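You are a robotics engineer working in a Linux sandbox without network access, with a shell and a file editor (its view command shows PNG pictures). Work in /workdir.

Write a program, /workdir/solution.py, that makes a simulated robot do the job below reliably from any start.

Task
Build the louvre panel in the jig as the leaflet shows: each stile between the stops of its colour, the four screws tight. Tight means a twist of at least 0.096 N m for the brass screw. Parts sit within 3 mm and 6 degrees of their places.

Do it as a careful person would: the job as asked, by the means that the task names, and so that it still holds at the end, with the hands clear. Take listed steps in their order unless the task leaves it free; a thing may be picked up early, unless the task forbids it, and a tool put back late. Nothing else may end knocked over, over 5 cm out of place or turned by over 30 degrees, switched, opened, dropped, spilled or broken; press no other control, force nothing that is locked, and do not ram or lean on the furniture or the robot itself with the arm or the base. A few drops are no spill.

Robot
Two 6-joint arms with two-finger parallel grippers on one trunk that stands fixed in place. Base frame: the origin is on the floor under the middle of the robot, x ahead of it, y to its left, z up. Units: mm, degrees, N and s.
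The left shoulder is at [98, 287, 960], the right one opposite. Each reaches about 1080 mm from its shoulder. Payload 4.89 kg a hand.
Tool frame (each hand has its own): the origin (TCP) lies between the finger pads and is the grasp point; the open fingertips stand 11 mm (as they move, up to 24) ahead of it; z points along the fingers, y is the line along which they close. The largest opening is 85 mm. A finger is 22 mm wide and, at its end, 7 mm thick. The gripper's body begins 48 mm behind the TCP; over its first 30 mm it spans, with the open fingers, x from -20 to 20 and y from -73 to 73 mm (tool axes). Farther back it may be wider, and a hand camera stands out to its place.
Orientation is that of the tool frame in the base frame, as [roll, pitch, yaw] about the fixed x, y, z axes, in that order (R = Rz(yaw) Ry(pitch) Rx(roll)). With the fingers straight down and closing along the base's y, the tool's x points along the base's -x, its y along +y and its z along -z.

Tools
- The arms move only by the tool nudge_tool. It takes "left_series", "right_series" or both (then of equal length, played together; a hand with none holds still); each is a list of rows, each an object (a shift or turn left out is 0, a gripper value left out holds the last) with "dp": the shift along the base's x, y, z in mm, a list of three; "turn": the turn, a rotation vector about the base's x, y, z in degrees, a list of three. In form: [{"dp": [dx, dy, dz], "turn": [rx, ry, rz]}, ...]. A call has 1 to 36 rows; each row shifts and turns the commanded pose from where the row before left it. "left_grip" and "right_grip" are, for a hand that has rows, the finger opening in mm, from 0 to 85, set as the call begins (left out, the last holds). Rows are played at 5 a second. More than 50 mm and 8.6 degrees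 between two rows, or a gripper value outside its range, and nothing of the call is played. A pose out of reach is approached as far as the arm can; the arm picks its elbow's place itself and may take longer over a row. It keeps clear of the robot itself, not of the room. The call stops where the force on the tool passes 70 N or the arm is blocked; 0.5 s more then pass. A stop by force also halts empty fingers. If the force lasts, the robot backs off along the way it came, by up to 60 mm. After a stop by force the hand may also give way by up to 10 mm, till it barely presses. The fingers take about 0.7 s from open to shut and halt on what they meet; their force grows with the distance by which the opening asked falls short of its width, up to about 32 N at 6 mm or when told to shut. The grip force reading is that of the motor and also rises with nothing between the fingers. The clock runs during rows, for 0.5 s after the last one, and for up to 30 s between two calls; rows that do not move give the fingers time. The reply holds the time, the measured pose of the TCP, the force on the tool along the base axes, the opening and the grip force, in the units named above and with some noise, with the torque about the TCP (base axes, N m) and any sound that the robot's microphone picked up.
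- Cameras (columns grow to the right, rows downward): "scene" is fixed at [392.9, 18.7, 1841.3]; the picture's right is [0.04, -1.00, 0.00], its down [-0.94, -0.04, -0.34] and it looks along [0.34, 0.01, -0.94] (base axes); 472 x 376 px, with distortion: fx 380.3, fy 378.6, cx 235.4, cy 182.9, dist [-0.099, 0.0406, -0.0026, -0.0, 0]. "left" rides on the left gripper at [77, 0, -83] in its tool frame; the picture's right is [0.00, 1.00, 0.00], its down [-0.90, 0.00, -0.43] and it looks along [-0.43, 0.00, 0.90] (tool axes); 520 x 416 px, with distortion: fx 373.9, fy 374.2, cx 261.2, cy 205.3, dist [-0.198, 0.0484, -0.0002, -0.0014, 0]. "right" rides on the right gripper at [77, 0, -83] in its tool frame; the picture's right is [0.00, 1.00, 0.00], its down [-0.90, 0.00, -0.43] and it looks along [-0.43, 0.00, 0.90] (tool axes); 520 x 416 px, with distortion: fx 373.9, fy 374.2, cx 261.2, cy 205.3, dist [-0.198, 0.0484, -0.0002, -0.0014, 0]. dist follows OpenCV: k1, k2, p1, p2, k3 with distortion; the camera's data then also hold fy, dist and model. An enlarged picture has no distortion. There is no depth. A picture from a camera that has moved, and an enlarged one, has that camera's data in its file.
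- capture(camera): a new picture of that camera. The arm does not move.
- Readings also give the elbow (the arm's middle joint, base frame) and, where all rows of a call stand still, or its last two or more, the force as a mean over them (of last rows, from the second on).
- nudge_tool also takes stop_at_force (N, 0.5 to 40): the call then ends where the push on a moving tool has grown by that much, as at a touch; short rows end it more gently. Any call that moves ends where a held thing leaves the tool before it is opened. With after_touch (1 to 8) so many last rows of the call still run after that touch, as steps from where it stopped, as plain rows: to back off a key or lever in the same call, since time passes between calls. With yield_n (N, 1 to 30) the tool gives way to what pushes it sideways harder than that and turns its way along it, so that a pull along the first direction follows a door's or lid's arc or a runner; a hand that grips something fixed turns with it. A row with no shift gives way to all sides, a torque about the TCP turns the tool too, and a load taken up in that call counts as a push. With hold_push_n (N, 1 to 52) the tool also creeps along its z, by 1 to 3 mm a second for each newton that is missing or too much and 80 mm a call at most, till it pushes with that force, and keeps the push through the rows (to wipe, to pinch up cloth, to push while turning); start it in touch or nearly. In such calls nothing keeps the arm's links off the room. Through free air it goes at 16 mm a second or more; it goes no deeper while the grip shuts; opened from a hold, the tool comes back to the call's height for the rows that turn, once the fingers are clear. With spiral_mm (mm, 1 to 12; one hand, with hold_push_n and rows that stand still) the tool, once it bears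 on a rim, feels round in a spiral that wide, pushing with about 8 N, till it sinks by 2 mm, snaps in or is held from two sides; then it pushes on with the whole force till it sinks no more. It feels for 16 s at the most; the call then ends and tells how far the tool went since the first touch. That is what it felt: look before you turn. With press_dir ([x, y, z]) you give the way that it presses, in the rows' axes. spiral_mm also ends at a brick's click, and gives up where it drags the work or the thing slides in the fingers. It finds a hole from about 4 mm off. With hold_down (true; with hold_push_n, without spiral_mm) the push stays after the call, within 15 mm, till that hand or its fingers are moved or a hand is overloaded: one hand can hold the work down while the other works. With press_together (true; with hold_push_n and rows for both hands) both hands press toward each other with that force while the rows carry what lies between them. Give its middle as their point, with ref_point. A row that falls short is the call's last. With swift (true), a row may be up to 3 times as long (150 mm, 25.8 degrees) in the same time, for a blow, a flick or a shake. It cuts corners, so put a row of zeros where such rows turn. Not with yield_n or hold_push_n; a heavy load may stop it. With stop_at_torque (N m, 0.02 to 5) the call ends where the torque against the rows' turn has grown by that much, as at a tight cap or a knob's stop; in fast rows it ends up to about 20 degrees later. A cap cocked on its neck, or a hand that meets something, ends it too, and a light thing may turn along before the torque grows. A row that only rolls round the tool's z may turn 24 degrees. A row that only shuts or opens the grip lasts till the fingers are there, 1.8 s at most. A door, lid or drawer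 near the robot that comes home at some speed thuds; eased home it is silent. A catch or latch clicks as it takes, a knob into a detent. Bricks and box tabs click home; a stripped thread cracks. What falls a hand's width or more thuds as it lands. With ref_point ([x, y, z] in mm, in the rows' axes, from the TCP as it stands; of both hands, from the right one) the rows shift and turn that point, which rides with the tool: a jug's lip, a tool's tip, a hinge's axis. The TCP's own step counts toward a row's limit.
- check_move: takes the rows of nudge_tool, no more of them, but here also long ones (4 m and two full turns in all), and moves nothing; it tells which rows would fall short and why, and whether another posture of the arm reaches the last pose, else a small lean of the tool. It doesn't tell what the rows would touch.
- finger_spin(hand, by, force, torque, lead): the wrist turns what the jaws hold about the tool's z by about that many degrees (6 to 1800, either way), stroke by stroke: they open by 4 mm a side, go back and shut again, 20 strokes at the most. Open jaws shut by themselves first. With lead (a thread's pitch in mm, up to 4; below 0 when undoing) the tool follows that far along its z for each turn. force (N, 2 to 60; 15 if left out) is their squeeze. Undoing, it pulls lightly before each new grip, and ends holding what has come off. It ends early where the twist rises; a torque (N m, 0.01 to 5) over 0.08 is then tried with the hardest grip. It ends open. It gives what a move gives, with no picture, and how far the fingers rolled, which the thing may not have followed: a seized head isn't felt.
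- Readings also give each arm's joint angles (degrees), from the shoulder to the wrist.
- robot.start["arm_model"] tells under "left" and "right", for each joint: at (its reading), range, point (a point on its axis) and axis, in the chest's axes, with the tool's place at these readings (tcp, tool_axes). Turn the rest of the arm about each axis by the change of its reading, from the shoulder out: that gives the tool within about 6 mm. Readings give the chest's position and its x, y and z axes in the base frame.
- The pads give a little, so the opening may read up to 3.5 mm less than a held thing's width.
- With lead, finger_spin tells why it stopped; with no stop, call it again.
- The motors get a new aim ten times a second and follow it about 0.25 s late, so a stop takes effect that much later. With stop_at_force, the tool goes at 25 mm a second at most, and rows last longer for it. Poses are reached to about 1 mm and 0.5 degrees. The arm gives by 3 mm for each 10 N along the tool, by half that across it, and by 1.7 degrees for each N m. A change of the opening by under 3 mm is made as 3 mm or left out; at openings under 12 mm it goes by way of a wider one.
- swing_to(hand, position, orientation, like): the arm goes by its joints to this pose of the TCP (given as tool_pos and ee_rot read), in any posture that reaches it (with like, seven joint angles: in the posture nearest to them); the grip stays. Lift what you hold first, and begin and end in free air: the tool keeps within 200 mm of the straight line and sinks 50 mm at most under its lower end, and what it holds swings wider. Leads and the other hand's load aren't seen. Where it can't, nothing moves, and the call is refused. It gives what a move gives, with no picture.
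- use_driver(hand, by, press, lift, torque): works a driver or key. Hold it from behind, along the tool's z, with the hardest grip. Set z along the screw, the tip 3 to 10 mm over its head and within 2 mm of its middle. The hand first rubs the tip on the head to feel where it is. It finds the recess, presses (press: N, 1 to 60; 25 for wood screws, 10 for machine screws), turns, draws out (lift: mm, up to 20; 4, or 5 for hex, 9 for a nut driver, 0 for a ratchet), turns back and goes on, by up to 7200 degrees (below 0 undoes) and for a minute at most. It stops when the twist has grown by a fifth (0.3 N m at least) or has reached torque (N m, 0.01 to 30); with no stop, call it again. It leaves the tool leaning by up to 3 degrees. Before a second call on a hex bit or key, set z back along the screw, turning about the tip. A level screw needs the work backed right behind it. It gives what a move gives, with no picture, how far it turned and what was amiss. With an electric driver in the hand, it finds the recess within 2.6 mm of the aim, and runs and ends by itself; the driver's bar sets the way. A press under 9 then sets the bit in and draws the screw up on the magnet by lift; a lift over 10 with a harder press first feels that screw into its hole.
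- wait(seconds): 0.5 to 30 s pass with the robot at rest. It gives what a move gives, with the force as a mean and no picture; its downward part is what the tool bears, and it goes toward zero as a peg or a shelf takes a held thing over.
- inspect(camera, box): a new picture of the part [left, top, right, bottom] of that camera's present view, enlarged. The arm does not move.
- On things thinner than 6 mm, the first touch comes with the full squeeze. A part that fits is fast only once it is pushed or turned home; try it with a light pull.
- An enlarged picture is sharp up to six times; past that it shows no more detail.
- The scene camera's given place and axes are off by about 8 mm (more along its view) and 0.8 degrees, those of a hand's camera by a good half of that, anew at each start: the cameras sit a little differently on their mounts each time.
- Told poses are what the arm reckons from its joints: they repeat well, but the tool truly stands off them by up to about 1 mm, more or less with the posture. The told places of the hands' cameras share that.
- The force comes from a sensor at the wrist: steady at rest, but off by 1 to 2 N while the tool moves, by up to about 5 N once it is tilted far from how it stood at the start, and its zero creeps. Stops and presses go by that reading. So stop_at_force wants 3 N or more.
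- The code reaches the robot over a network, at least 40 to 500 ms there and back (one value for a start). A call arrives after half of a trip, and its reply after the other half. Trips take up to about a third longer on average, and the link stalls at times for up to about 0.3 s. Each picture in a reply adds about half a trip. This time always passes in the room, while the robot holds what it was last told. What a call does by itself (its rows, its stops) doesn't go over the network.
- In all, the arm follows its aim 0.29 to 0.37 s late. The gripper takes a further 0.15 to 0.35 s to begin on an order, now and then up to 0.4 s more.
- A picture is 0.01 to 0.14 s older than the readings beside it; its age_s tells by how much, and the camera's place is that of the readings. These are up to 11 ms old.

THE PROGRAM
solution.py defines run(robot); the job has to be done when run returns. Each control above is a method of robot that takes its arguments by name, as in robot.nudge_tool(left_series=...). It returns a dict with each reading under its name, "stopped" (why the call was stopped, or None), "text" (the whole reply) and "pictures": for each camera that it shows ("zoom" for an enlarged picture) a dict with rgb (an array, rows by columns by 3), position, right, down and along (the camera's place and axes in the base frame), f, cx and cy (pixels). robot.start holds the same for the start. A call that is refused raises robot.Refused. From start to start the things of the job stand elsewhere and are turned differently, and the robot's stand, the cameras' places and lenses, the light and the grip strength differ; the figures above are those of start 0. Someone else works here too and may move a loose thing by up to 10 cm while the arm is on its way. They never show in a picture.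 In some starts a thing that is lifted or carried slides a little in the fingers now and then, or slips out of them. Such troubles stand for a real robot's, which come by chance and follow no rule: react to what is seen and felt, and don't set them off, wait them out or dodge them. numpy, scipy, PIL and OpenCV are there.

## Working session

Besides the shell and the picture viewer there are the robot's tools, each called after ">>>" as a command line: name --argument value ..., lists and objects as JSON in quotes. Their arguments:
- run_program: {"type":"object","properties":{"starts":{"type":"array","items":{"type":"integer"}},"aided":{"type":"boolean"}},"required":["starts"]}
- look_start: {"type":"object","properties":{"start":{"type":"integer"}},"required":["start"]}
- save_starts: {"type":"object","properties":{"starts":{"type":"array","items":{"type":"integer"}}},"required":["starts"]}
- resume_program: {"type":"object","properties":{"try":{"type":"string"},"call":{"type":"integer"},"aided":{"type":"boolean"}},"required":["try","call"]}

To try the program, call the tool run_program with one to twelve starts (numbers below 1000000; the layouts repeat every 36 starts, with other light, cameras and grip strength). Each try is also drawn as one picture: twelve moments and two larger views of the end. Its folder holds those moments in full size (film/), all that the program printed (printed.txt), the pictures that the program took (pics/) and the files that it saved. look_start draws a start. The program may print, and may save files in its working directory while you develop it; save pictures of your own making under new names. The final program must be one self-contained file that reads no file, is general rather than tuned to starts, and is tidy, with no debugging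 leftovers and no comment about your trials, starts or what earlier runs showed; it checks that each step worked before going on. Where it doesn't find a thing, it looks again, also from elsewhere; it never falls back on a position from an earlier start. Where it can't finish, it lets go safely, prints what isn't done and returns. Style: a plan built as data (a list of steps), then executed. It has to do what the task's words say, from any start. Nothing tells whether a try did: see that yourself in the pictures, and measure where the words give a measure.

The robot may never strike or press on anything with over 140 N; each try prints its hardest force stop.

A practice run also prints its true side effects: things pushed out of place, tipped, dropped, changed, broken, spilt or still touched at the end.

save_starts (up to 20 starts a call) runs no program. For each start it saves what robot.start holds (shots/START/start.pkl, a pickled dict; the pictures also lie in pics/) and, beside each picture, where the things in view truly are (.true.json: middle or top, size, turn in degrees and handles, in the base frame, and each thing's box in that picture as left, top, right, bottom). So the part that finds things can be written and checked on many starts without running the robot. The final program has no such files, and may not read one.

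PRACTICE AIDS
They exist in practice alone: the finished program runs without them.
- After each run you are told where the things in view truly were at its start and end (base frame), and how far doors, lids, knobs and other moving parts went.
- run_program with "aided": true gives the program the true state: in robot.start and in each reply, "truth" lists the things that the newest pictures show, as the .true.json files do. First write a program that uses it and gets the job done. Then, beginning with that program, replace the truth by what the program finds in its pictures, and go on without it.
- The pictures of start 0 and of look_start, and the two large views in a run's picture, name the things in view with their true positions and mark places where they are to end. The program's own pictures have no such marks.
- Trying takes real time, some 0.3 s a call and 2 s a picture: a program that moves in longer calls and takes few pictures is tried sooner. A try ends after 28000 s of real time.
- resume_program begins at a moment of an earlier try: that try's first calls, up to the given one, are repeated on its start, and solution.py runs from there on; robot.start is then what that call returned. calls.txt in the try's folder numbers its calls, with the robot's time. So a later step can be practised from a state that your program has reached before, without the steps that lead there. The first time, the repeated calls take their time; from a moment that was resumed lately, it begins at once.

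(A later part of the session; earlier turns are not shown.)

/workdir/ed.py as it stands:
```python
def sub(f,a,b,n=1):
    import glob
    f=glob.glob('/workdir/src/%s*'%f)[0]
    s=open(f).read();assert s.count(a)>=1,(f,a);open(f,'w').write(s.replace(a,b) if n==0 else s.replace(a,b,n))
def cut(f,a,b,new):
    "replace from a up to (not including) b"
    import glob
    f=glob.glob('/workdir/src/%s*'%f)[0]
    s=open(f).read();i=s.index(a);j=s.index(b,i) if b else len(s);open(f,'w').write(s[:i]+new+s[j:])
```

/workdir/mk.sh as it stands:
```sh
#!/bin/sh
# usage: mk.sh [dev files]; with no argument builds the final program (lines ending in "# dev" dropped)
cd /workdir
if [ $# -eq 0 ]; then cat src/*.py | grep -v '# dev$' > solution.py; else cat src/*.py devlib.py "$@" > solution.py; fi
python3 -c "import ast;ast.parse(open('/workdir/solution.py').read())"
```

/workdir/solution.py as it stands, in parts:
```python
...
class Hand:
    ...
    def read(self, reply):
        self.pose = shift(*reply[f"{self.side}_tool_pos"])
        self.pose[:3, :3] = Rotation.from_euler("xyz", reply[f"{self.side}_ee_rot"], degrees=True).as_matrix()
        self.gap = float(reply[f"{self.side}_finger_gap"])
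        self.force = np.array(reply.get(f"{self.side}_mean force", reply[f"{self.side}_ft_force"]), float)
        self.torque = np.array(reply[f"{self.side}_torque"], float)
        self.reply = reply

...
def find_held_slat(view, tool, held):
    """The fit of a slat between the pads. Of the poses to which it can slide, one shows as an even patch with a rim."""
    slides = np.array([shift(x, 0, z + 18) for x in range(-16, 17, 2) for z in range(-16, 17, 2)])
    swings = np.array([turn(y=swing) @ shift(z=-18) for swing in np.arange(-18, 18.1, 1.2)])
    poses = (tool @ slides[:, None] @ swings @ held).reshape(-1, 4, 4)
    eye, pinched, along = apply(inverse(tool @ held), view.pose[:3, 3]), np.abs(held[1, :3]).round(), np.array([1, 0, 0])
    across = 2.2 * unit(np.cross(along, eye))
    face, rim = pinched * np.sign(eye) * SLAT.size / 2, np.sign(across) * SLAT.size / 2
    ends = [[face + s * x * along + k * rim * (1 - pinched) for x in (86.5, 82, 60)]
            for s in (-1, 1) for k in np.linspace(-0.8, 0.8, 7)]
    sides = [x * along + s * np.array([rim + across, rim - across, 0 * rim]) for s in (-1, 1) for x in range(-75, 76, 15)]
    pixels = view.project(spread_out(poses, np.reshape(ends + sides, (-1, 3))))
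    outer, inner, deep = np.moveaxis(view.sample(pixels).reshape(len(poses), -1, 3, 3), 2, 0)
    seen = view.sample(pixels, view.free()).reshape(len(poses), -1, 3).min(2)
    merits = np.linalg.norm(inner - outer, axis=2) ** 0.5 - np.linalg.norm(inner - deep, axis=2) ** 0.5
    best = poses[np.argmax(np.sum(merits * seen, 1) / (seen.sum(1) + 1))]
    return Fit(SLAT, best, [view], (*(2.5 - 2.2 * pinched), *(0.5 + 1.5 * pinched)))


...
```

View /workdir/pics/s.png

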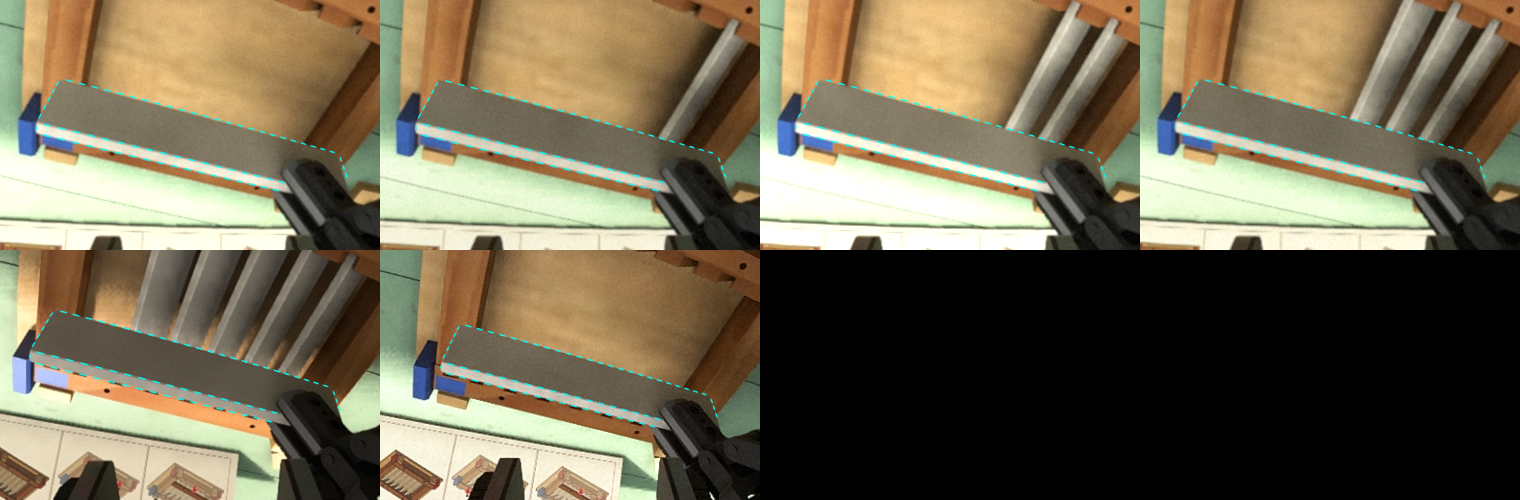

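```bash
cd /workdir && python3 - <<'E'
from ed import *
sub('60','''    """The fit of a slat between the pads. Of the poses to which it can slide, one shows as an even patch with a rim."""
''','''    """The fit of a slat between the pads: where it shows as an even patch with a rim, unless it fits better unslid."""
''')
E
./mk.sh; rm -rf src_076; cp -r src src_076; cp solution.py final_076.py; awk 'length>130' solution.py | wc -l; grep -n "dev\b\|note(\|keep(\|truth\|open(\|pickle" solution.py; python3 -c "import solution; print(len(solution.PLAN))"; diff final_072.py solution.py
```

```text
0
25
1831c1831
<     """The fit of a slat between the pads. Of the poses to which it can slide, one shows as an even patch with a rim."""
---
>     """The fit of a slat between the pads: where it shows as an even patch with a rim, unless it fits better unslid."""
1846c1846,1847
<     return Fit(SLAT, best, [view], (*(2.5 - 2.2 * pinched), *(0.5 + 1.5 * pinched)))
---
>     slid, still = (Fit(SLAT, T, [view], (*(2.5 - 2.2 * pinched), *(0.5 + 1.5 * pinched))) for T in (best, tool @ held))
>     return still if still.share + still.support > slid.share + slid.support + 0.2 else slid
```

>>> run_program --starts '[1079,1080,1081,1082,1083,1084,1085,1086,1087,1088,1089,1090]'

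```text
start 1079: the program ran to its end; ended at 1923 s after 861 calls; force stops 0; side effects: none; picture: runs/076_start1079/film.png
truly, at the start (base frame, mm): red-tipped stile middle [812.0, -265.0, 758.0], turned 3.0 degrees; louvre rail middle [750.0, -525.0, 758.0], turned -88.0 degrees; cover bead middle [782.0, -396.0, 754.0], turned -2.0 degrees; blue-tipped stile middle [792.0, -330.0, 758.0], turned 178.0 degrees; louvre rail middle [747.0, -615.0, 758.0], turned -95.0 degrees; cover bead middle [780.0, -458.0, 754.0], turned -2.0 degrees; louvre slat middle [746.0, 356.0, 767.0], turned 90.0 degrees; louvre slat middle [745.0, 324.0, 767.0], turned 90.0 degrees; louvre slat middle [744.0, 292.0, 767.0], turned 90.0 degrees; louvre slat middle [743.0, 260.0, 767.0], turned 90.0 degrees; louvre slat middle [742.0, 228.0, 767.0], turned 90.0 degrees; louvre slat middle [741.0, 196.0, 767.0], turned 90.0 degrees; brass screw middle [954.0, 306.0, 743.0], turned -157.0 degrees; brass screw middle [886.0, 285.0, 756.0], turned -96.0 degrees; brass screw middle [880.0, 236.0, 756.0], turned -96.0 degrees; brass screw middle [874.0, 186.0, 756.0], turned -96.0 degrees
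truly, at the end (base frame, mm): red-tipped stile middle [688.0, -50.0, 770.0], turned -90.0 degrees; louvre rail middle [779.0, 70.0, 770.0], turned -90.0 degrees; cover bead middle [688.0, -51.0, 792.0], turned -90.0 degrees; blue-tipped stile middle [868.0, -50.0, 770.0], turned -90.0 degrees; louvre rail middle [777.0, -170.0, 770.0], turned 90.0 degrees; cover bead middle [867.0, -50.0, 792.0], turned 90.0 degrees; louvre slat middle [778.0, -66.0, 771.0], turned -90.0 degrees; louvre slat middle [778.0, -2.0, 771.0], turned -90.0 degrees; louvre slat middle [778.0, -98.0, 771.0], turned -90.0 degrees; louvre slat middle [778.0, -34.0, 771.0], turned -90.0 degrees; louvre slat middle [778.0, 30.0, 771.0], turned -90.0 degrees; louvre slat middle [778.0, -130.0, 771.0], turned -90.0 degrees; brass screw middle [683.0, -120.0, 788.0], turned 120.0 degrees; brass screw middle [873.0, 20.0, 788.0], turned 106.0 degrees; cross screwdriver middle [720.0, 456.0, 841.0], turned 20.0 degrees; electric cross screwdriver middle [800.0, 483.0, 899.0], turned 20.0 degrees
truly, parts that move: way bar (green end pushed in: it drives in; red: o slides from -5 (shut) to 5 (open) mm: 5 at the start, 5 to 5 on the way, 5 at the end; electric cross screwdriver shaft turns from 0 (shut) to 360 (open) degrees: -1896 at the start, -7746.8 to -1896 on the way, -7746.8 at the end
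stand screw 4 in its hole: something else came up with the screw 4
The panel is built.

start 1080: the program ran to its end; ended at 1633 s after 863 calls; force stops 0; side effects: none; picture: runs/076_start1080/film.png
truly, at the start (base frame, mm): red-tipped stile middle [796.0, -178.0, 758.0], turned -1.0 degrees; louvre rail middle [849.0, -435.0, 758.0], turned -84.0 degrees; cover bead middle [757.0, -305.0, 754.0], turned 0.0 degrees; blue-tipped stile middle [808.0, -233.0, 758.0], turned -180.0 degrees; louvre rail middle [729.0, -519.0, 758.0], turned 80.0 degrees; cover bead middle [758.0, -367.0, 754.0], turned 0.0 degrees; louvre slat middle [724.0, 445.0, 767.0], turned -90.0 degrees; louvre slat middle [725.0, 413.0, 767.0], turned -90.0 degrees; louvre slat middle [726.0, 381.0, 767.0], turned -90.0 degrees; louvre slat middle [727.0, 349.0, 767.0], turned -90.0 degrees; louvre slat middle [728.0, 317.0, 767.0], turned -90.0 degrees; louvre slat middle [729.0, 285.0, 767.0], turned -90.0 degrees; brass screw middle [849.0, 411.0, 743.0], turned -167.0 degrees; brass screw middle [909.0, 381.0, 756.0], turned -91.0 degrees; brass screw middle [908.0, 331.0, 756.0], turned -91.0 degrees; brass screw middle [907.0, 281.0, 756.0], turned -91.0 degrees
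truly, at the end (base frame, mm): red-tipped stile middle [688.0, 50.0, 770.0], turned -90.0 degrees; louvre rail middle [777.0, -71.0, 770.0], turned -90.0 degrees; cover bead middle [868.0, 49.0, 792.0], turned 90.0 degrees; blue-tipped stile middle [868.0, 50.0, 770.0], turned -90.0 degrees; louvre rail middle [779.0, 169.0, 770.0], turned 90.0 degrees; cover bead middle [688.0, 49.0, 792.0], turned -90.0 degrees; louvre slat middle [778.0, 66.0, 771.0], turned -90.0 degrees; louvre slat middle [778.0, 98.0, 771.0], turned -90.0 degrees; louvre slat middle [778.0, 34.0, 771.0], turned -90.0 degrees; louvre slat middle [779.0, 130.0, 771.0], turned -90.0 degrees; louvre slat middle [778.0, 2.0, 771.0], turned -90.0 degrees; louvre slat middle [778.0, -30.0, 771.0], turned -90.0 degrees; brass screw middle [873.0, -21.0, 788.0], turned -174.0 degrees; cross screwdriver middle [754.0, 554.0, 841.0], turned 17.0 degrees; slat comb middle [726.0, 365.0, 751.0], turned -88.0 degrees; electric cross screwdriver middle [835.0, 580.0, 899.0], turned 17.0 degrees
truly, parts that move: way bar (green end pushed in: it drives in; red: o slides from -5 (shut) to 5 (open) mm: 5 at the start, 5 to 5 on the way, 5 at the end; electric cross screwdriver shaft turns from 0 (shut) to 360 (open) degrees: -1955.7 at the start, -7745.2 to -1955.7 on the way, -7745.1 at the end
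The panel is built.

start 1081: the program ran to its end; ended at 1902 s after 938 calls; force stops 0; side effects: none; picture: runs/076_start1081/film.png
truly, at the start (base frame, mm): red-tipped stile middle [853.0, -311.0, 758.0], turned 7.0 degrees; louvre rail middle [878.0, -628.0, 758.0], turned -3.0 degrees; cover bead middle [833.0, -442.0, 754.0], turned 0.0 degrees; blue-tipped stile middle [846.0, -381.0, 758.0], turned 1.0 degrees; louvre rail middle [751.0, -597.0, 758.0], turned -104.0 degrees; cover bead middle [833.0, -504.0, 754.0], turned 0.0 degrees; louvre slat middle [795.0, 281.0, 767.0], turned 0.0 degrees; louvre slat middle [792.0, 249.0, 767.0], turned 0.0 degrees; louvre slat middle [788.0, 217.0, 767.0], turned 0.0 degrees; louvre slat middle [784.0, 185.0, 767.0], turned 0.0 degrees; louvre slat middle [781.0, 153.0, 767.0], turned 0.0 degrees; louvre slat middle [777.0, 122.0, 767.0], turned 0.0 degrees; brass screw middle [925.0, 234.0, 743.0], turned 37.0 degrees; brass screw middle [1017.0, 208.0, 756.0], turned -76.0 degrees; brass screw middle [1029.0, 160.0, 756.0], turned -76.0 degrees; cross screwdriver middle [744.0, 377.0, 841.0], turned 7.0 degrees
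truly, at the end (base frame, mm): red-tipped stile middle [738.0, -100.0, 770.0], turned -90.0 degrees; louvre rail middle [827.0, -221.0, 770.0], turned -90.0 degrees; cover bead middle [738.0, -101.0, 792.0], turned -90.0 degrees; blue-tipped stile middle [918.0, -101.0, 770.0], turned -90.0 degrees; louvre rail middle [829.0, 19.0, 770.0], turned 90.0 degrees; cover bead middle [917.0, -101.0, 792.0], turned 90.0 degrees; louvre slat middle [828.0, -84.0, 771.0], turned -90.0 degrees; louvre slat middle [828.0, -148.0, 771.0], turned -90.0 degrees; louvre slat middle [828.0, -116.0, 771.0], turned -90.0 degrees; louvre slat middle [829.0, -20.0, 771.0], turned -90.0 degrees; louvre slat middle [828.0, -52.0, 771.0], turned -90.0 degrees; louvre slat middle [828.0, -180.0, 771.0], turned -90.0 degrees; brass screw middle [733.0, -170.0, 788.0], turned 85.0 degrees; brass screw middle [922.0, -171.0, 788.0], turned 130.0 degrees; brass screw middle [733.0, -30.0, 788.0], turned 91.0 degrees; cross screwdriver middle [745.0, 377.0, 841.0], turned 7.0 degrees
truly, parts that move: way bar (green end pushed in: it drives in; red: o slides from -5 (shut) to 5 (open) mm: 5 at the start, 5 to 5 on the way, 5 at the end; electric cross screwdriver shaft turns from 0 (shut) to 360 (open) degrees: -1916.1 at the start, -7803.6 to -1916.1 on the way, -7803.5 at the end
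stand screw 3 in its hole: the fingers did not close on the screw 3
stand screw 4 in its hole: the fingers did not close on the screw 4
The panel is built.

start 1082: the program ran to its end; ended at 1744 s after 915 calls; force stops 0; side effects: none; picture: runs/076_start1082/film.png
truly, at the start (base frame, mm): red-tipped stile middle [776.0, -204.0, 758.0], turned 2.0 degrees; louvre rail middle [753.0, -475.0, 758.0], turned -90.0 degrees; cover bead middle [785.0, -339.0, 754.0], turned -3.0 degrees; blue-tipped stile middle [767.0, -270.0, 758.0], turned 5.0 degrees; louvre rail middle [725.0, -555.0, 758.0], turned -104.0 degrees; cover bead middle [739.0, -398.0, 754.0], turned -8.0 degrees; louvre slat middle [726.0, 362.0, 767.0], turned -14.0 degrees; louvre slat middle [726.0, 330.0, 767.0], turned -14.0 degrees; louvre slat middle [725.0, 298.0, 767.0], turned -14.0 degrees; louvre slat middle [725.0, 266.0, 767.0], turned -14.0 degrees; louvre slat middle [724.0, 234.0, 767.0], turned -14.0 degrees; louvre slat middle [723.0, 202.0, 767.0], turned -14.0 degrees; brass screw middle [956.0, 380.0, 756.0], turned -89.0 degrees; brass screw middle [956.0, 330.0, 756.0], turned -89.0 degrees; brass screw middle [956.0, 280.0, 756.0], turned -89.0 degrees; brass screw middle [957.0, 230.0, 756.0], turned -89.0 degrees
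truly, at the end (base frame, mm): red-tipped stile middle [688.0, 0.0, 770.0], turned -90.0 degrees; louvre rail middle [778.0, 120.0, 770.0], turned -90.0 degrees; cover bead middle [868.0, -1.0, 792.0], turned 90.0 degrees; blue-tipped stile middle [868.0, -1.0, 770.0], turned -90.0 degrees; louvre rail middle [778.0, -120.0, 770.0], turned 90.0 degrees; cover bead middle [688.0, 1.0, 792.0], turned -90.0 degrees; louvre slat middle [778.0, -48.0, 771.0], turned -90.0 degrees; louvre slat middle [778.0, -16.0, 771.0], turned -90.0 degrees; louvre slat middle [778.0, 80.0, 771.0], turned -90.0 degrees; louvre slat middle [778.0, 48.0, 771.0], turned -90.0 degrees; louvre slat middle [778.0, -80.0, 771.0], turned -90.0 degrees; louvre slat middle [778.0, 16.0, 771.0], turned -90.0 degrees; brass screw middle [683.0, -70.0, 788.0], turned -175.0 degrees; cross screwdriver middle [824.0, 466.0, 841.0], turned 13.0 degrees; slat comb middle [725.0, 282.0, 751.0], turned -91.0 degrees; bead rest middle [783.0, -372.0, 745.0], turned -93.0 degrees
truly, parts that move: way bar (green end pushed in: it drives in; red: o slides from -5 (shut) to 5 (open) mm: 5 at the start, 5 to 5 on the way, 5 at the end; electric cross screwdriver shaft turns from 0 (shut) to 360 (open) degrees: -0 at the start, -7816.9 to -0 on the way, -7816.9 at the end
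slide in slat 1: the slat 1 has slipped out of the left hand
slide in slat 3: the slat 3 has slipped out of the left hand
The panel is built.

start 1083: the program ran to its end; ended at 1802 s after 855 calls; force stops 0; side effects: none; picture: runs/076_start1083/film.png
truly, at the start (base frame, mm): red-tipped stile middle [783.0, -215.0, 758.0], turned 0.0 degrees; louvre rail middle [753.0, -475.0, 758.0], turned -90.0 degrees; cover bead middle [783.0, -342.0, 754.0], turned 0.0 degrees; blue-tipped stile middle [783.0, -277.0, 758.0], turned 0.0 degrees; louvre rail middle [786.0, -620.0, 758.0], turned -143.0 degrees; cover bead middle [757.0, -392.0, 754.0], turned -178.0 degrees; louvre slat middle [738.0, 380.0, 767.0], turned 0.0 degrees; louvre slat middle [738.0, 348.0, 767.0], turned 0.0 degrees; louvre slat middle [738.0, 316.0, 767.0], turned 0.0 degrees; louvre slat middle [738.0, 284.0, 767.0], turned 0.0 degrees; louvre slat middle [738.0, 252.0, 767.0], turned 0.0 degrees; louvre slat middle [738.0, 220.0, 767.0], turned 0.0 degrees; brass screw middle [867.0, 453.0, 743.0], turned -177.0 degrees; brass screw middle [873.0, 325.0, 756.0], turned -90.0 degrees; brass screw middle [873.0, 275.0, 756.0], turned -90.0 degrees; brass screw middle [873.0, 225.0, 756.0], turned -90.0 degrees
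truly, at the end (base frame, mm): red-tipped stile middle [688.0, 0.0, 770.0], turned -90.0 degrees; louvre rail middle [779.0, 120.0, 770.0], turned -90.0 degrees; cover bead middle [868.0, 1.0, 792.0], turned 90.0 degrees; blue-tipped stile middle [868.0, 0.0, 770.0], turned -90.0 degrees; louvre rail middle [777.0, -120.0, 770.0], turned 90.0 degrees; cover bead middle [689.0, -1.0, 792.0], turned -90.0 degrees; louvre slat middle [778.0, -16.0, 771.0], turned -90.0 degrees; louvre slat middle [778.0, 48.0, 771.0], turned -90.0 degrees; louvre slat middle [778.0, 16.0, 771.0], turned -90.0 degrees; louvre slat middle [778.0, 80.0, 771.0], turned -90.0 degrees; louvre slat middle [778.0, -48.0, 771.0], turned -90.0 degrees; louvre slat middle [778.0, -80.0, 771.0], turned -90.0 degrees; brass screw middle [683.0, -70.0, 788.0], turned -171.0 degrees; cross screwdriver middle [712.0, 490.0, 841.0], turned 0.0 degrees; electric cross screwdriver middle [794.0, 491.0, 899.0], turned 0.0 degrees; way bar (green end pushed in: it drives in; red: o middle [795.0, 485.0, 849.0], slid to 5.0 (shut -5.0, open 5.0)
truly, parts that move: electric cross screwdriver shaft turns from 0 (shut) to 360 (open) degrees: -0 at the start, -7741.3 to -0 on the way, -7741.2 at the end; way bar (green end pushed in: it drives in; red: o slides from -5 (shut) to 5 (open) mm: 5 at the start, 5 to 5 on the way, 5 at the end
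The panel is built.

start 1084: the program ran to its end; ended at 1710 s after 827 calls; force stops 0; side effects: none; picture: runs/076_start1084/film.png
truly, at the start (base frame, mm): red-tipped stile middle [767.0, -274.0, 758.0], turned 3.0 degrees; louvre rail middle [703.0, -529.0, 758.0], turned -91.0 degrees; cover bead middle [784.0, -383.0, 754.0], turned -2.0 degrees; blue-tipped stile middle [783.0, -327.0, 758.0], turned 0.0 degrees; louvre rail middle [758.0, -657.0, 758.0], turned 15.0 degrees; cover bead middle [751.0, -449.0, 754.0], turned 169.0 degrees; louvre slat middle [747.0, 322.0, 767.0], turned 0.0 degrees; louvre slat middle [742.0, 290.0, 767.0], turned 0.0 degrees; louvre slat middle [737.0, 259.0, 767.0], turned 0.0 degrees; louvre slat middle [732.0, 227.0, 767.0], turned 0.0 degrees; louvre slat middle [727.0, 195.0, 767.0], turned 0.0 degrees; louvre slat middle [722.0, 164.0, 767.0], turned 0.0 degrees; brass screw middle [873.0, 306.0, 756.0], turned -94.0 degrees; brass screw middle [870.0, 256.0, 756.0], turned -94.0 degrees; brass screw middle [867.0, 206.0, 756.0], turned -94.0 degrees; brass screw middle [863.0, 156.0, 756.0], turned -94.0 degrees
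truly, at the end (base frame, mm): red-tipped stile middle [688.0, -50.0, 770.0], turned -90.0 degrees; louvre rail middle [779.0, 70.0, 770.0], turned -90.0 degrees; cover bead middle [688.0, -49.0, 792.0], turned -90.0 degrees; blue-tipped stile middle [868.0, -50.0, 770.0], turned -90.0 degrees; louvre rail middle [777.0, -170.0, 770.0], turned -90.0 degrees; cover bead middle [868.0, -50.0, 792.0], turned 90.0 degrees; louvre slat middle [778.0, -98.0, 771.0], turned -90.0 degrees; louvre slat middle [778.0, -2.0, 771.0], turned -90.0 degrees; louvre slat middle [778.0, -34.0, 771.0], turned -90.0 degrees; louvre slat middle [778.0, 30.0, 771.0], turned -90.0 degrees; louvre slat middle [778.0, -66.0, 771.0], turned -90.0 degrees; louvre slat middle [777.0, -130.0, 771.0], turned -90.0 degrees; brass screw middle [683.0, -120.0, 788.0], turned 96.0 degrees; brass screw middle [873.0, 20.0, 788.0], turned 170.0 degrees; cross screwdriver middle [795.0, 426.0, 841.0], turned 23.0 degrees; electric cross screwdriver middle [873.0, 459.0, 899.0], turned 23.0 degrees
truly, parts that move: way bar (green end pushed in: it drives in; red: o slides from -5 (shut) to 5 (open) mm: 5 at the start, 5 to 5 on the way, 5 at the end; electric cross screwdriver shaft turns from 0 (shut) to 360 (open) degrees: -1964.7 at the start, -7798.1 to -1964.7 on the way, -7798.1 at the end
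lay the blue stile: the blue stile does not show where it was
The panel is built.

start 1085: the program ran to its end; ended at 2036 s after 1114 calls; force stops 0; side effects: none; picture: runs/076_start1085/film.png
truly, at the start (base frame, mm): red-tipped stile middle [838.0, -255.0, 758.0], turned -178.0 degrees; louvre rail middle [774.0, -544.0, 758.0], turned -91.0 degrees; cover bead middle [793.0, -395.0, 754.0], turned -6.0 degrees; blue-tipped stile middle [804.0, -332.0, 758.0], turned 1.0 degrees; louvre rail middle [853.0, -617.0, 758.0], turned -71.0 degrees; cover bead middle [787.0, -457.0, 754.0], turned -6.0 degrees; louvre slat middle [721.0, 340.0, 767.0], turned 0.0 degrees; louvre slat middle [726.0, 308.0, 767.0], turned 0.0 degrees; louvre slat middle [731.0, 276.0, 767.0], turned 0.0 degrees; louvre slat middle [736.0, 245.0, 767.0], turned 0.0 degrees; louvre slat middle [740.0, 213.0, 767.0], turned 0.0 degrees; louvre slat middle [745.0, 181.0, 767.0], turned 0.0 degrees; brass screw middle [849.0, 382.0, 743.0], turned -114.0 degrees; brass screw middle [888.0, 298.0, 743.0], turned 78.0 degrees; brass screw middle [951.0, 222.0, 756.0], turned -104.0 degrees; brass screw middle [939.0, 173.0, 756.0], turned -104.0 degrees
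truly, at the end (base frame, mm): red-tipped stile middle [688.0, -51.0, 770.0], turned -90.0 degrees; louvre rail middle [779.0, 69.0, 770.0], turned -90.0 degrees; cover bead middle [688.0, -51.0, 792.0], turned -90.0 degrees; blue-tipped stile middle [868.0, -51.0, 770.0], turned -90.0 degrees; louvre rail middle [777.0, -171.0, 770.0], turned -90.0 degrees; cover bead middle [867.0, -50.0, 792.0], turned 90.0 degrees; louvre slat middle [778.0, -34.0, 771.0], turned -90.0 degrees; louvre slat middle [778.0, -130.0, 771.0], turned -90.0 degrees; louvre slat middle [778.0, -2.0, 771.0], turned -90.0 degrees; louvre slat middle [778.0, 30.0, 771.0], turned -90.0 degrees; louvre slat middle [778.0, -98.0, 771.0], turned -90.0 degrees; louvre slat middle [778.0, -66.0, 771.0], turned -90.0 degrees; brass screw middle [683.0, -121.0, 788.0], turned 179.0 degrees; brass screw middle [873.0, 19.0, 788.0], turned 100.0 degrees; cross screwdriver middle [710.0, 464.0, 841.0], turned 5.0 degrees; electric cross screwdriver middle [794.0, 468.0, 899.0], turned 4.0 degrees
truly, parts that move: electric cross screwdriver shaft turns from 0 (shut) to 360 (open) degrees: -0 at the start, -7799.9 to -0 on the way, -7799.9 at the end; way bar (green end pushed in: it drives in; red: o slides from -5 (shut) to 5 (open) mm: 5 at the start, 5 to 5 on the way, 5 at the end
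fit the left rail: the rail 1 has slipped out of the right hand
fit the left rail: the rail 1 is not where it was
fit the left rail: the rail 1 is not to be seen
stand screw 3 in its hole: the screw 3 has slipped out of the left hand
stand screw 4 in its hole: the screw 4 has slipped out of the left hand
The panel is built.

start 1086: the program ran to its end; ended at 2346 s after 997 calls; force stops 0; side effects: none; picture: runs/076_start1086/film.png
truly, at the start (base frame, mm): red-tipped stile middle [792.0, -161.0, 758.0], turned 6.0 degrees; louvre rail middle [854.0, -422.0, 758.0], turned -99.0 degrees; cover bead middle [772.0, -289.0, 754.0], turned 0.0 degrees; blue-tipped stile middle [767.0, -233.0, 758.0], turned 2.0 degrees; louvre rail middle [735.0, -530.0, 758.0], turned 86.0 degrees; cover bead middle [772.0, -351.0, 754.0], turned 0.0 degrees; louvre slat middle [734.0, 440.0, 767.0], turned 0.0 degrees; louvre slat middle [732.0, 408.0, 767.0], turned 0.0 degrees; louvre slat middle [730.0, 376.0, 767.0], turned 0.0 degrees; louvre slat middle [728.0, 344.0, 767.0], turned 0.0 degrees; louvre slat middle [727.0, 312.0, 767.0], turned 0.0 degrees; louvre slat middle [725.0, 280.0, 767.0], turned 0.0 degrees; brass screw middle [972.0, 417.0, 756.0], turned -110.0 degrees; brass screw middle [955.0, 370.0, 756.0], turned -110.0 degrees; brass screw middle [937.0, 324.0, 756.0], turned -110.0 degrees; brass screw middle [920.0, 277.0, 756.0], turned -110.0 degrees
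truly, at the end (base frame, mm): red-tipped stile middle [688.0, 50.0, 770.0], turned -90.0 degrees; louvre rail middle [778.0, -70.0, 770.0], turned 90.0 degrees; cover bead middle [689.0, 50.0, 792.0], turned -90.0 degrees; blue-tipped stile middle [868.0, 50.0, 770.0], turned -90.0 degrees; louvre rail middle [778.0, 170.0, 770.0], turned 90.0 degrees; cover bead middle [868.0, 50.0, 792.0], turned 90.0 degrees; louvre slat middle [778.0, -30.0, 771.0], turned 90.0 degrees; louvre slat middle [778.0, 2.0, 771.0], turned -90.0 degrees; louvre slat middle [778.0, 66.0, 771.0], turned -90.0 degrees; louvre slat middle [778.0, 130.0, 771.0], turned -90.0 degrees; louvre slat middle [778.0, 98.0, 771.0], turned -90.0 degrees; louvre slat middle [778.0, 34.0, 771.0], turned -90.0 degrees; brass screw middle [873.0, -20.0, 788.0], turned -123.0 degrees; slat comb middle [730.0, 361.0, 751.0], turned -93.0 degrees; cross screwdriver middle [825.0, 535.0, 841.0], turned 21.0 degrees; bead rest middle [772.0, -323.0, 745.0], turned -90.0 degrees
truly, parts that move: way bar (green end pushed in: it drives in; red: o slides from -5 (shut) to 5 (open) mm: 5 at the start, 5 to 5 on the way, 5 at the end; electric cross screwdriver shaft turns from 0 (shut) to 360 (open) degrees: -1904.4 at the start, -7768.5 to -1904.4 on the way, -7768.4 at the end
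lay the blue stile: the blue stile has slipped out of the right hand
slide in slat 6: the slat 6 has slipped out of the left hand
slide in slat 6: the slat 6 has slipped out of the left hand
stand screw 1 in its hole: the screw 1 has slipped out of the left hand
The panel is built.

start 1087: the program ran to its end; ended at 1524 s after 824 calls; force stops 0; side effects: none; picture: runs/076_start1087/film.png
truly, at the start (base frame, mm): red-tipped stile middle [805.0, -266.0, 758.0], turned -7.0 degrees; louvre rail middle [707.0, -520.0, 758.0], turned 89.0 degrees; cover bead middle [792.0, -389.0, 754.0], turned 2.0 degrees; blue-tipped stile middle [758.0, -332.0, 758.0], turned 0.0 degrees; louvre rail middle [784.0, -618.0, 758.0], turned -52.0 degrees; cover bead middle [795.0, -451.0, 754.0], turned 2.0 degrees; louvre slat middle [707.0, 316.0, 767.0], turned -135.0 degrees; louvre slat middle [708.0, 284.0, 767.0], turned -135.0 degrees; louvre slat middle [708.0, 252.0, 767.0], turned -135.0 degrees; louvre slat middle [708.0, 220.0, 767.0], turned -135.0 degrees; louvre slat middle [709.0, 188.0, 767.0], turned -135.0 degrees; louvre slat middle [709.0, 156.0, 767.0], turned -135.0 degrees; brass screw middle [974.0, 316.0, 743.0], turned 82.0 degrees; brass screw middle [885.0, 271.0, 756.0], turned -102.0 degrees; brass screw middle [875.0, 222.0, 756.0], turned -102.0 degrees; brass screw middle [864.0, 173.0, 756.0], turned -102.0 degrees
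truly, at the end (base frame, mm): red-tipped stile middle [688.0, -50.0, 770.0], turned -90.0 degrees; louvre rail middle [778.0, 70.0, 770.0], turned 90.0 degrees; cover bead middle [689.0, -49.0, 792.0], turned -90.0 degrees; blue-tipped stile middle [868.0, -51.0, 770.0], turned -90.0 degrees; louvre rail middle [778.0, -170.0, 770.0], turned -90.0 degrees; cover bead middle [868.0, -51.0, 792.0], turned 90.0 degrees; louvre slat middle [778.0, -34.0, 771.0], turned -90.0 degrees; louvre slat middle [778.0, -98.0, 771.0], turned -90.0 degrees; louvre slat middle [778.0, -2.0, 771.0], turned -90.0 degrees; louvre slat middle [778.0, 30.0, 771.0], turned -90.0 degrees; louvre slat middle [778.0, -130.0, 771.0], turned -90.0 degrees; louvre slat middle [778.0, -66.0, 771.0], turned -90.0 degrees; brass screw middle [873.0, 19.0, 788.0], turned 174.0 degrees; brass screw middle [683.0, -120.0, 788.0], turned 179.0 degrees; cross screwdriver middle [708.0, 432.0, 841.0], turned 26.0 degrees; electric cross screwdriver middle [784.0, 470.0, 899.0], turned 26.0 degrees
truly, parts that move: way bar (green end pushed in: it drives in; red: o slides from -5 (shut) to 5 (open) mm: 5 at the start, 5 to 5 on the way, 5 at the end; electric cross screwdriver shaft turns from 0 (shut) to 360 (open) degrees: -3859.3 at the start, -7743.5 to -3859.2 on the way, -7743.5 at the end
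The panel is built.

start 1088: the program ran to its end; ended at 1810 s after 831 calls; force stops 0; side effects: none; picture: runs/076_start1088/film.png
truly, at the start (base frame, mm): red-tipped stile middle [760.0, -248.0, 758.0], turned 1.0 degrees; louvre rail middle [722.0, -536.0, 758.0], turned -95.0 degrees; cover bead middle [771.0, -390.0, 754.0], turned 0.0 degrees; blue-tipped stile middle [808.0, -322.0, 758.0], turned -4.0 degrees; louvre rail middle [778.0, -674.0, 758.0], turned -8.0 degrees; cover bead middle [870.0, -469.0, 754.0], turned -176.0 degrees; louvre slat middle [741.0, 331.0, 767.0], turned 45.0 degrees; louvre slat middle [744.0, 299.0, 767.0], turned 45.0 degrees; louvre slat middle [747.0, 267.0, 767.0], turned 45.0 degrees; louvre slat middle [750.0, 235.0, 767.0], turned 45.0 degrees; louvre slat middle [753.0, 203.0, 767.0], turned 45.0 degrees; louvre slat middle [756.0, 172.0, 767.0], turned 45.0 degrees; brass screw middle [883.0, 330.0, 756.0], turned -89.0 degrees; brass screw middle [884.0, 280.0, 756.0], turned -89.0 degrees; brass screw middle [885.0, 230.0, 756.0], turned -89.0 degrees; cross screwdriver middle [828.0, 477.0, 841.0], turned -11.0 degrees
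truly, at the end (base frame, mm): red-tipped stile middle [688.0, -50.0, 770.0], turned -90.0 degrees; louvre rail middle [779.0, 70.0, 770.0], turned 90.0 degrees; cover bead middle [867.0, -51.0, 792.0], turned 90.0 degrees; blue-tipped stile middle [868.0, -50.0, 770.0], turned -90.0 degrees; louvre rail middle [777.0, -170.0, 770.0], turned -90.0 degrees; cover bead middle [689.0, -51.0, 792.0], turned -91.0 degrees; louvre slat middle [778.0, -98.0, 771.0], turned -90.0 degrees; louvre slat middle [778.0, -66.0, 771.0], turned -90.0 degrees; louvre slat middle [778.0, -2.0, 771.0], turned -90.0 degrees; louvre slat middle [779.0, 30.0, 771.0], turned -90.0 degrees; louvre slat middle [778.0, -34.0, 771.0], turned -90.0 degrees; louvre slat middle [778.0, -130.0, 771.0], turned -90.0 degrees; brass screw middle [683.0, -120.0, 788.0], turned 141.0 degrees; brass screw middle [873.0, 20.0, 788.0], turned -172.0 degrees; cross screwdriver middle [828.0, 477.0, 841.0], turned -12.0 degrees; bead rest middle [771.0, -424.0, 745.0], turned -90.0 degrees
truly, parts that move: way bar (green end pushed in: it drives in; red: o slides from -5 (shut) to 5 (open) mm: 5 at the start, 5 to 5 on the way, 5 at the end; electric cross screwdriver shaft turns from 0 (shut) to 360 (open) degrees: -7830.6 at the start, -7830.6 to -7830.6 on the way, -7830.6 at the end
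The panel is built.

start 1089: the program ran to its end; ended at 1539 s after 837 calls; force stops 0; side effects: none; picture: runs/076_start1089/film.png
truly, at the start (base frame, mm): red-tipped stile middle [869.0, -316.0, 758.0], turned 5.0 degrees; louvre rail middle [769.0, -580.0, 758.0], turned -91.0 degrees; cover bead middle [784.0, -451.0, 754.0], turned -3.0 degrees; blue-tipped stile middle [798.0, -385.0, 758.0], turned -3.0 degrees; louvre rail middle [791.0, -655.0, 758.0], turned -71.0 degrees; cover bead middle [781.0, -513.0, 754.0], turned -3.0 degrees; louvre slat middle [709.0, 273.0, 767.0], turned 0.0 degrees; louvre slat middle [711.0, 241.0, 767.0], turned 0.0 degrees; louvre slat middle [712.0, 209.0, 767.0], turned 0.0 degrees; louvre slat middle [714.0, 177.0, 767.0], turned 0.0 degrees; louvre slat middle [716.0, 145.0, 767.0], turned 0.0 degrees; louvre slat middle [717.0, 113.0, 767.0], turned 0.0 degrees; brass screw middle [873.0, 280.0, 756.0], turned -93.0 degrees; brass screw middle [870.0, 230.0, 756.0], turned -93.0 degrees; brass screw middle [867.0, 180.0, 756.0], turned -93.0 degrees; brass screw middle [872.0, 92.0, 743.0], turned 11.0 degrees
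truly, at the end (base frame, mm): red-tipped stile middle [688.0, -100.0, 770.0], turned -90.0 degrees; louvre rail middle [778.0, 20.0, 770.0], turned -90.0 degrees; cover bead middle [868.0, -100.0, 792.0], turned 90.0 degrees; blue-tipped stile middle [868.0, -100.0, 770.0], turned -90.0 degrees; louvre rail middle [778.0, -220.0, 770.0], turned -90.0 degrees; cover bead middle [688.0, -101.0, 792.0], turned -90.0 degrees; louvre slat middle [778.0, -84.0, 771.0], turned -90.0 degrees; louvre slat middle [778.0, -148.0, 771.0], turned -90.0 degrees; louvre slat middle [778.0, -20.0, 771.0], turned -90.0 degrees; louvre slat middle [778.0, -52.0, 771.0], turned -90.0 degrees; louvre slat middle [778.0, -180.0, 771.0], turned -90.0 degrees; louvre slat middle [778.0, -116.0, 771.0], turned -90.0 degrees; brass screw middle [683.0, -170.0, 788.0], turned 94.0 degrees; brass screw middle [873.0, -30.0, 788.0], turned -176.0 degrees; cross screwdriver middle [803.0, 395.0, 841.0], turned 15.0 degrees; electric cross screwdriver middle [886.0, 415.0, 899.0], turned 15.0 degrees
truly, parts that move: way bar (green end pushed in: it drives in; red: o slides from -5 (shut) to 5 (open) mm: 5 at the start, 5 to 5 on the way, 5 at the end; electric cross screwdriver shaft turns from 0 (shut) to 360 (open) degrees: -7832.7 at the start, -7832.7 to -7832.7 on the way, -7832.7 at the end
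lay the blue stile: the fingers did not close on the blue stile
The panel is built.

start 1090: the program ran to its end; ended at 1810 s after 924 calls; force stops 0; side effects: none; picture: runs/076_start1090/film.png
truly, at the start (base frame, mm): red-tipped stile middle [815.0, -259.0, 758.0], turned -1.0 degrees; louvre rail middle [810.0, -541.0, 758.0], turned -93.0 degrees; cover bead middle [818.0, -396.0, 754.0], turned -2.0 degrees; blue-tipped stile middle [789.0, -325.0, 758.0], turned 0.0 degrees; louvre rail middle [705.0, -672.0, 758.0], turned 19.0 degrees; cover bead middle [815.0, -458.0, 754.0], turned -2.0 degrees; louvre slat middle [727.0, 371.0, 767.0], turned 180.0 degrees; louvre slat middle [728.0, 339.0, 767.0], turned 90.0 degrees; louvre slat middle [730.0, 307.0, 767.0], turned 120.0 degrees; louvre slat middle [732.0, 275.0, 767.0], turned 90.0 degrees; louvre slat middle [734.0, 243.0, 767.0], turned 120.0 degrees; louvre slat middle [736.0, 211.0, 767.0], turned 90.0 degrees; brass screw middle [889.0, 363.0, 756.0], turned -90.0 degrees; brass screw middle [889.0, 313.0, 756.0], turned -90.0 degrees; brass screw middle [889.0, 263.0, 756.0], turned -90.0 degrees; cross screwdriver middle [788.0, 462.0, 841.0], turned 14.0 degrees
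truly, at the end (base frame, mm): red-tipped stile middle [688.0, -50.0, 770.0], turned -90.0 degrees; louvre rail middle [778.0, -170.0, 770.0], turned 90.0 degrees; cover bead middle [688.0, -51.0, 792.0], turned -90.0 degrees; blue-tipped stile middle [868.0, -50.0, 770.0], turned -90.0 degrees; louvre rail middle [778.0, 69.0, 770.0], turned -90.0 degrees; cover bead middle [868.0, -50.0, 792.0], turned 90.0 degrees; louvre slat middle [778.0, -66.0, 771.0], turned -90.0 degrees; louvre slat middle [778.0, -98.0, 771.0], turned -90.0 degrees; louvre slat middle [778.0, -130.0, 771.0], turned -90.0 degrees; louvre slat middle [778.0, -2.0, 771.0], turned -90.0 degrees; louvre slat middle [778.0, 30.0, 771.0], turned -90.0 degrees; louvre slat middle [778.0, -34.0, 771.0], turned -90.0 degrees; brass screw middle [683.0, -120.0, 788.0], turned -20.0 degrees; brass screw middle [873.0, 20.0, 788.0], turned -178.0 degrees; cross screwdriver middle [788.0, 462.0, 841.0], turned 14.0 degrees; electric cross screwdriver middle [867.0, 481.0, 899.0], turned 13.0 degrees
truly, parts that move: way bar (green end pushed in: it drives in; red: o slides from -5 (shut) to 5 (open) mm: 5 at the start, 5 to 5 on the way, 5 at the end; electric cross screwdriver shaft turns from 0 (shut) to 360 (open) degrees: -0 at the start, -7815.6 to -0 on the way, -7815.6 at the end
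lay the blue stile: the blue stile does not show where it was
stand screw 3 in its hole: the screw 3 has slipped out of the left hand
The panel is built.
```

```bash
cd /workdir; cmp solution.py final_076.py && echo same; grep -c "slipped out" runs/076_*/printed.txt | tr '\n' ' '; python3 - <<'E'
import glob,cv2,numpy as np,os
ims=[]
for d in sorted(glob.glob('runs/076_*')):
    im=cv2.imread(sorted(glob.glob(d+'/film/*'))[-1]);im=cv2.resize(im,(400,250),interpolation=cv2.INTER_AREA)
    cv2.putText(im,d[-4:],(3,16),0,0.6,(0,255,255),2);ims.append(im)
fs=sorted(glob.glob('runs/076_start1086/pics/*_right.png'),key=lambda f:int(os.path.basename(f).split('_')[0]))
row=[cv2.resize(cv2.imread(f),(400,320),interpolation=cv2.INTER_AREA) for f in (fs[-13],*fs[-3:])]
cv2.imwrite('pics/s.png',np.vstack([np.hstack(ims[k:k+4]) for k in (0,4,8)]+[np.hstack(row)]))
E
```

```text
same
runs/076_start1079/printed.txt:0 runs/076_start1080/printed.txt:0 runs/076_start1081/printed.txt:0 runs/076_start1082/printed.txt:2 runs/076_start1083/printed.txt:0 runs/076_start1084/printed.txt:0 runs/076_start1085/printed.txt:3 runs/076_start1086/printed.txt:4 runs/076_start1087/printed.txt:0 runs/076_start1088/printed.txt:0 runs/076_start1089/printed.txt:0 runs/076_start1090/printed.txt:1 
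```

View /workdir/pics/s.png

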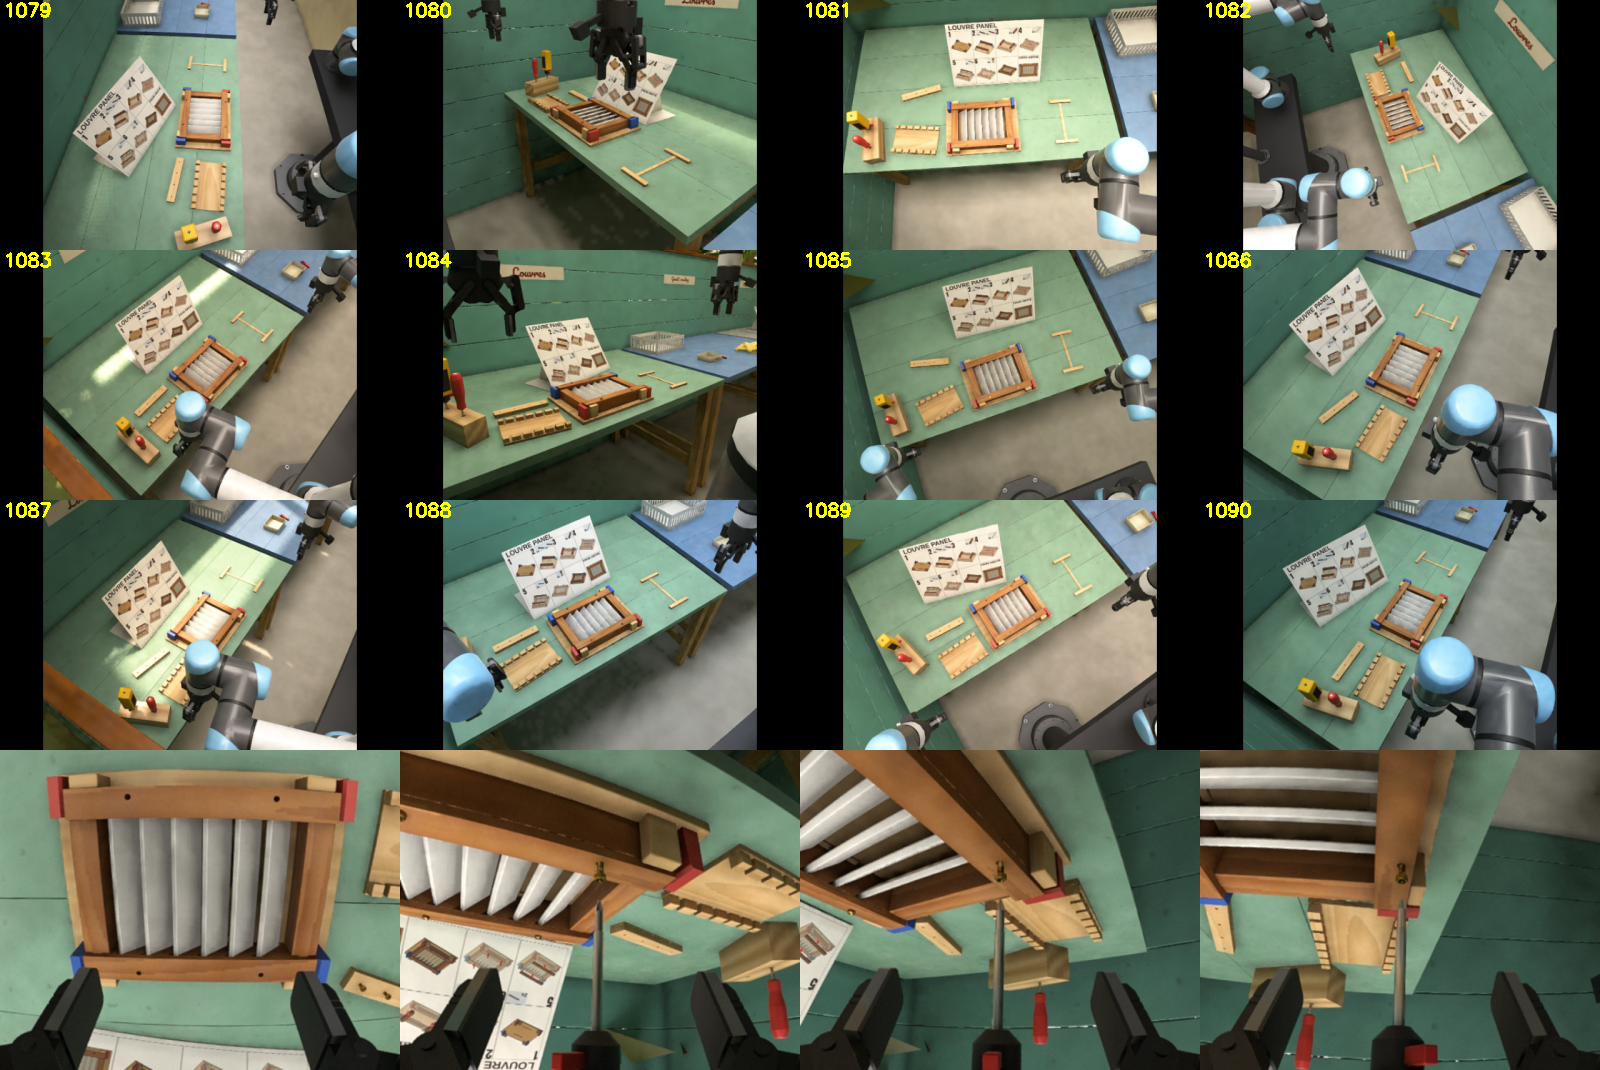

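```bash
cd /workdir && cmp solution.py final_076.py && echo same && wc solution.py && python -c "import ast;ast.parse(open('solution.py').read());print('parses')" && grep -nE "open\(|truth|imwrite|\.save\(|pickle|np\.load|imread" solution.py; ls | head -80
```

```text
same
  2628  18024 133504 solution.py
parses
_x.py
_y.py
_z.py
ba.py
base.py
c1.pkl
c1.py
c2.py
c3.py
c4.py
c5.py
cal.pkl
cal.py
cal1.py
dev.py
devlib.py
ed.py
edge_t.py
f1.py
f2.py
f3.py
f4.py
final_067.py
final_072.py
final_076.py
fresh.py
hunt_t.py
l.sh
lf.py
lying.pkl
m0.pkl
m1.py
m2.py
mk.sh
mont.py
p.sh
pics
q1.py
q2.py
q3.py
q4.py
q5.py
q6.py
q7.py
q8.py
r.sh
rr.py
runs
sheet.py
shots
show.py
sim_b.py
sim_d.py
sim_f.py
sim_g.py
sim_t.py
sim_w.py
slat_stats.py
slid.py
slid2.py
solution.py
src
src_048
src_053
src_061
src_063
src_064
src_065
src_066
src_067
src_068
src_069
src_070
src_072
src_076
src_ctx5
src_old
start0
sun.py
```

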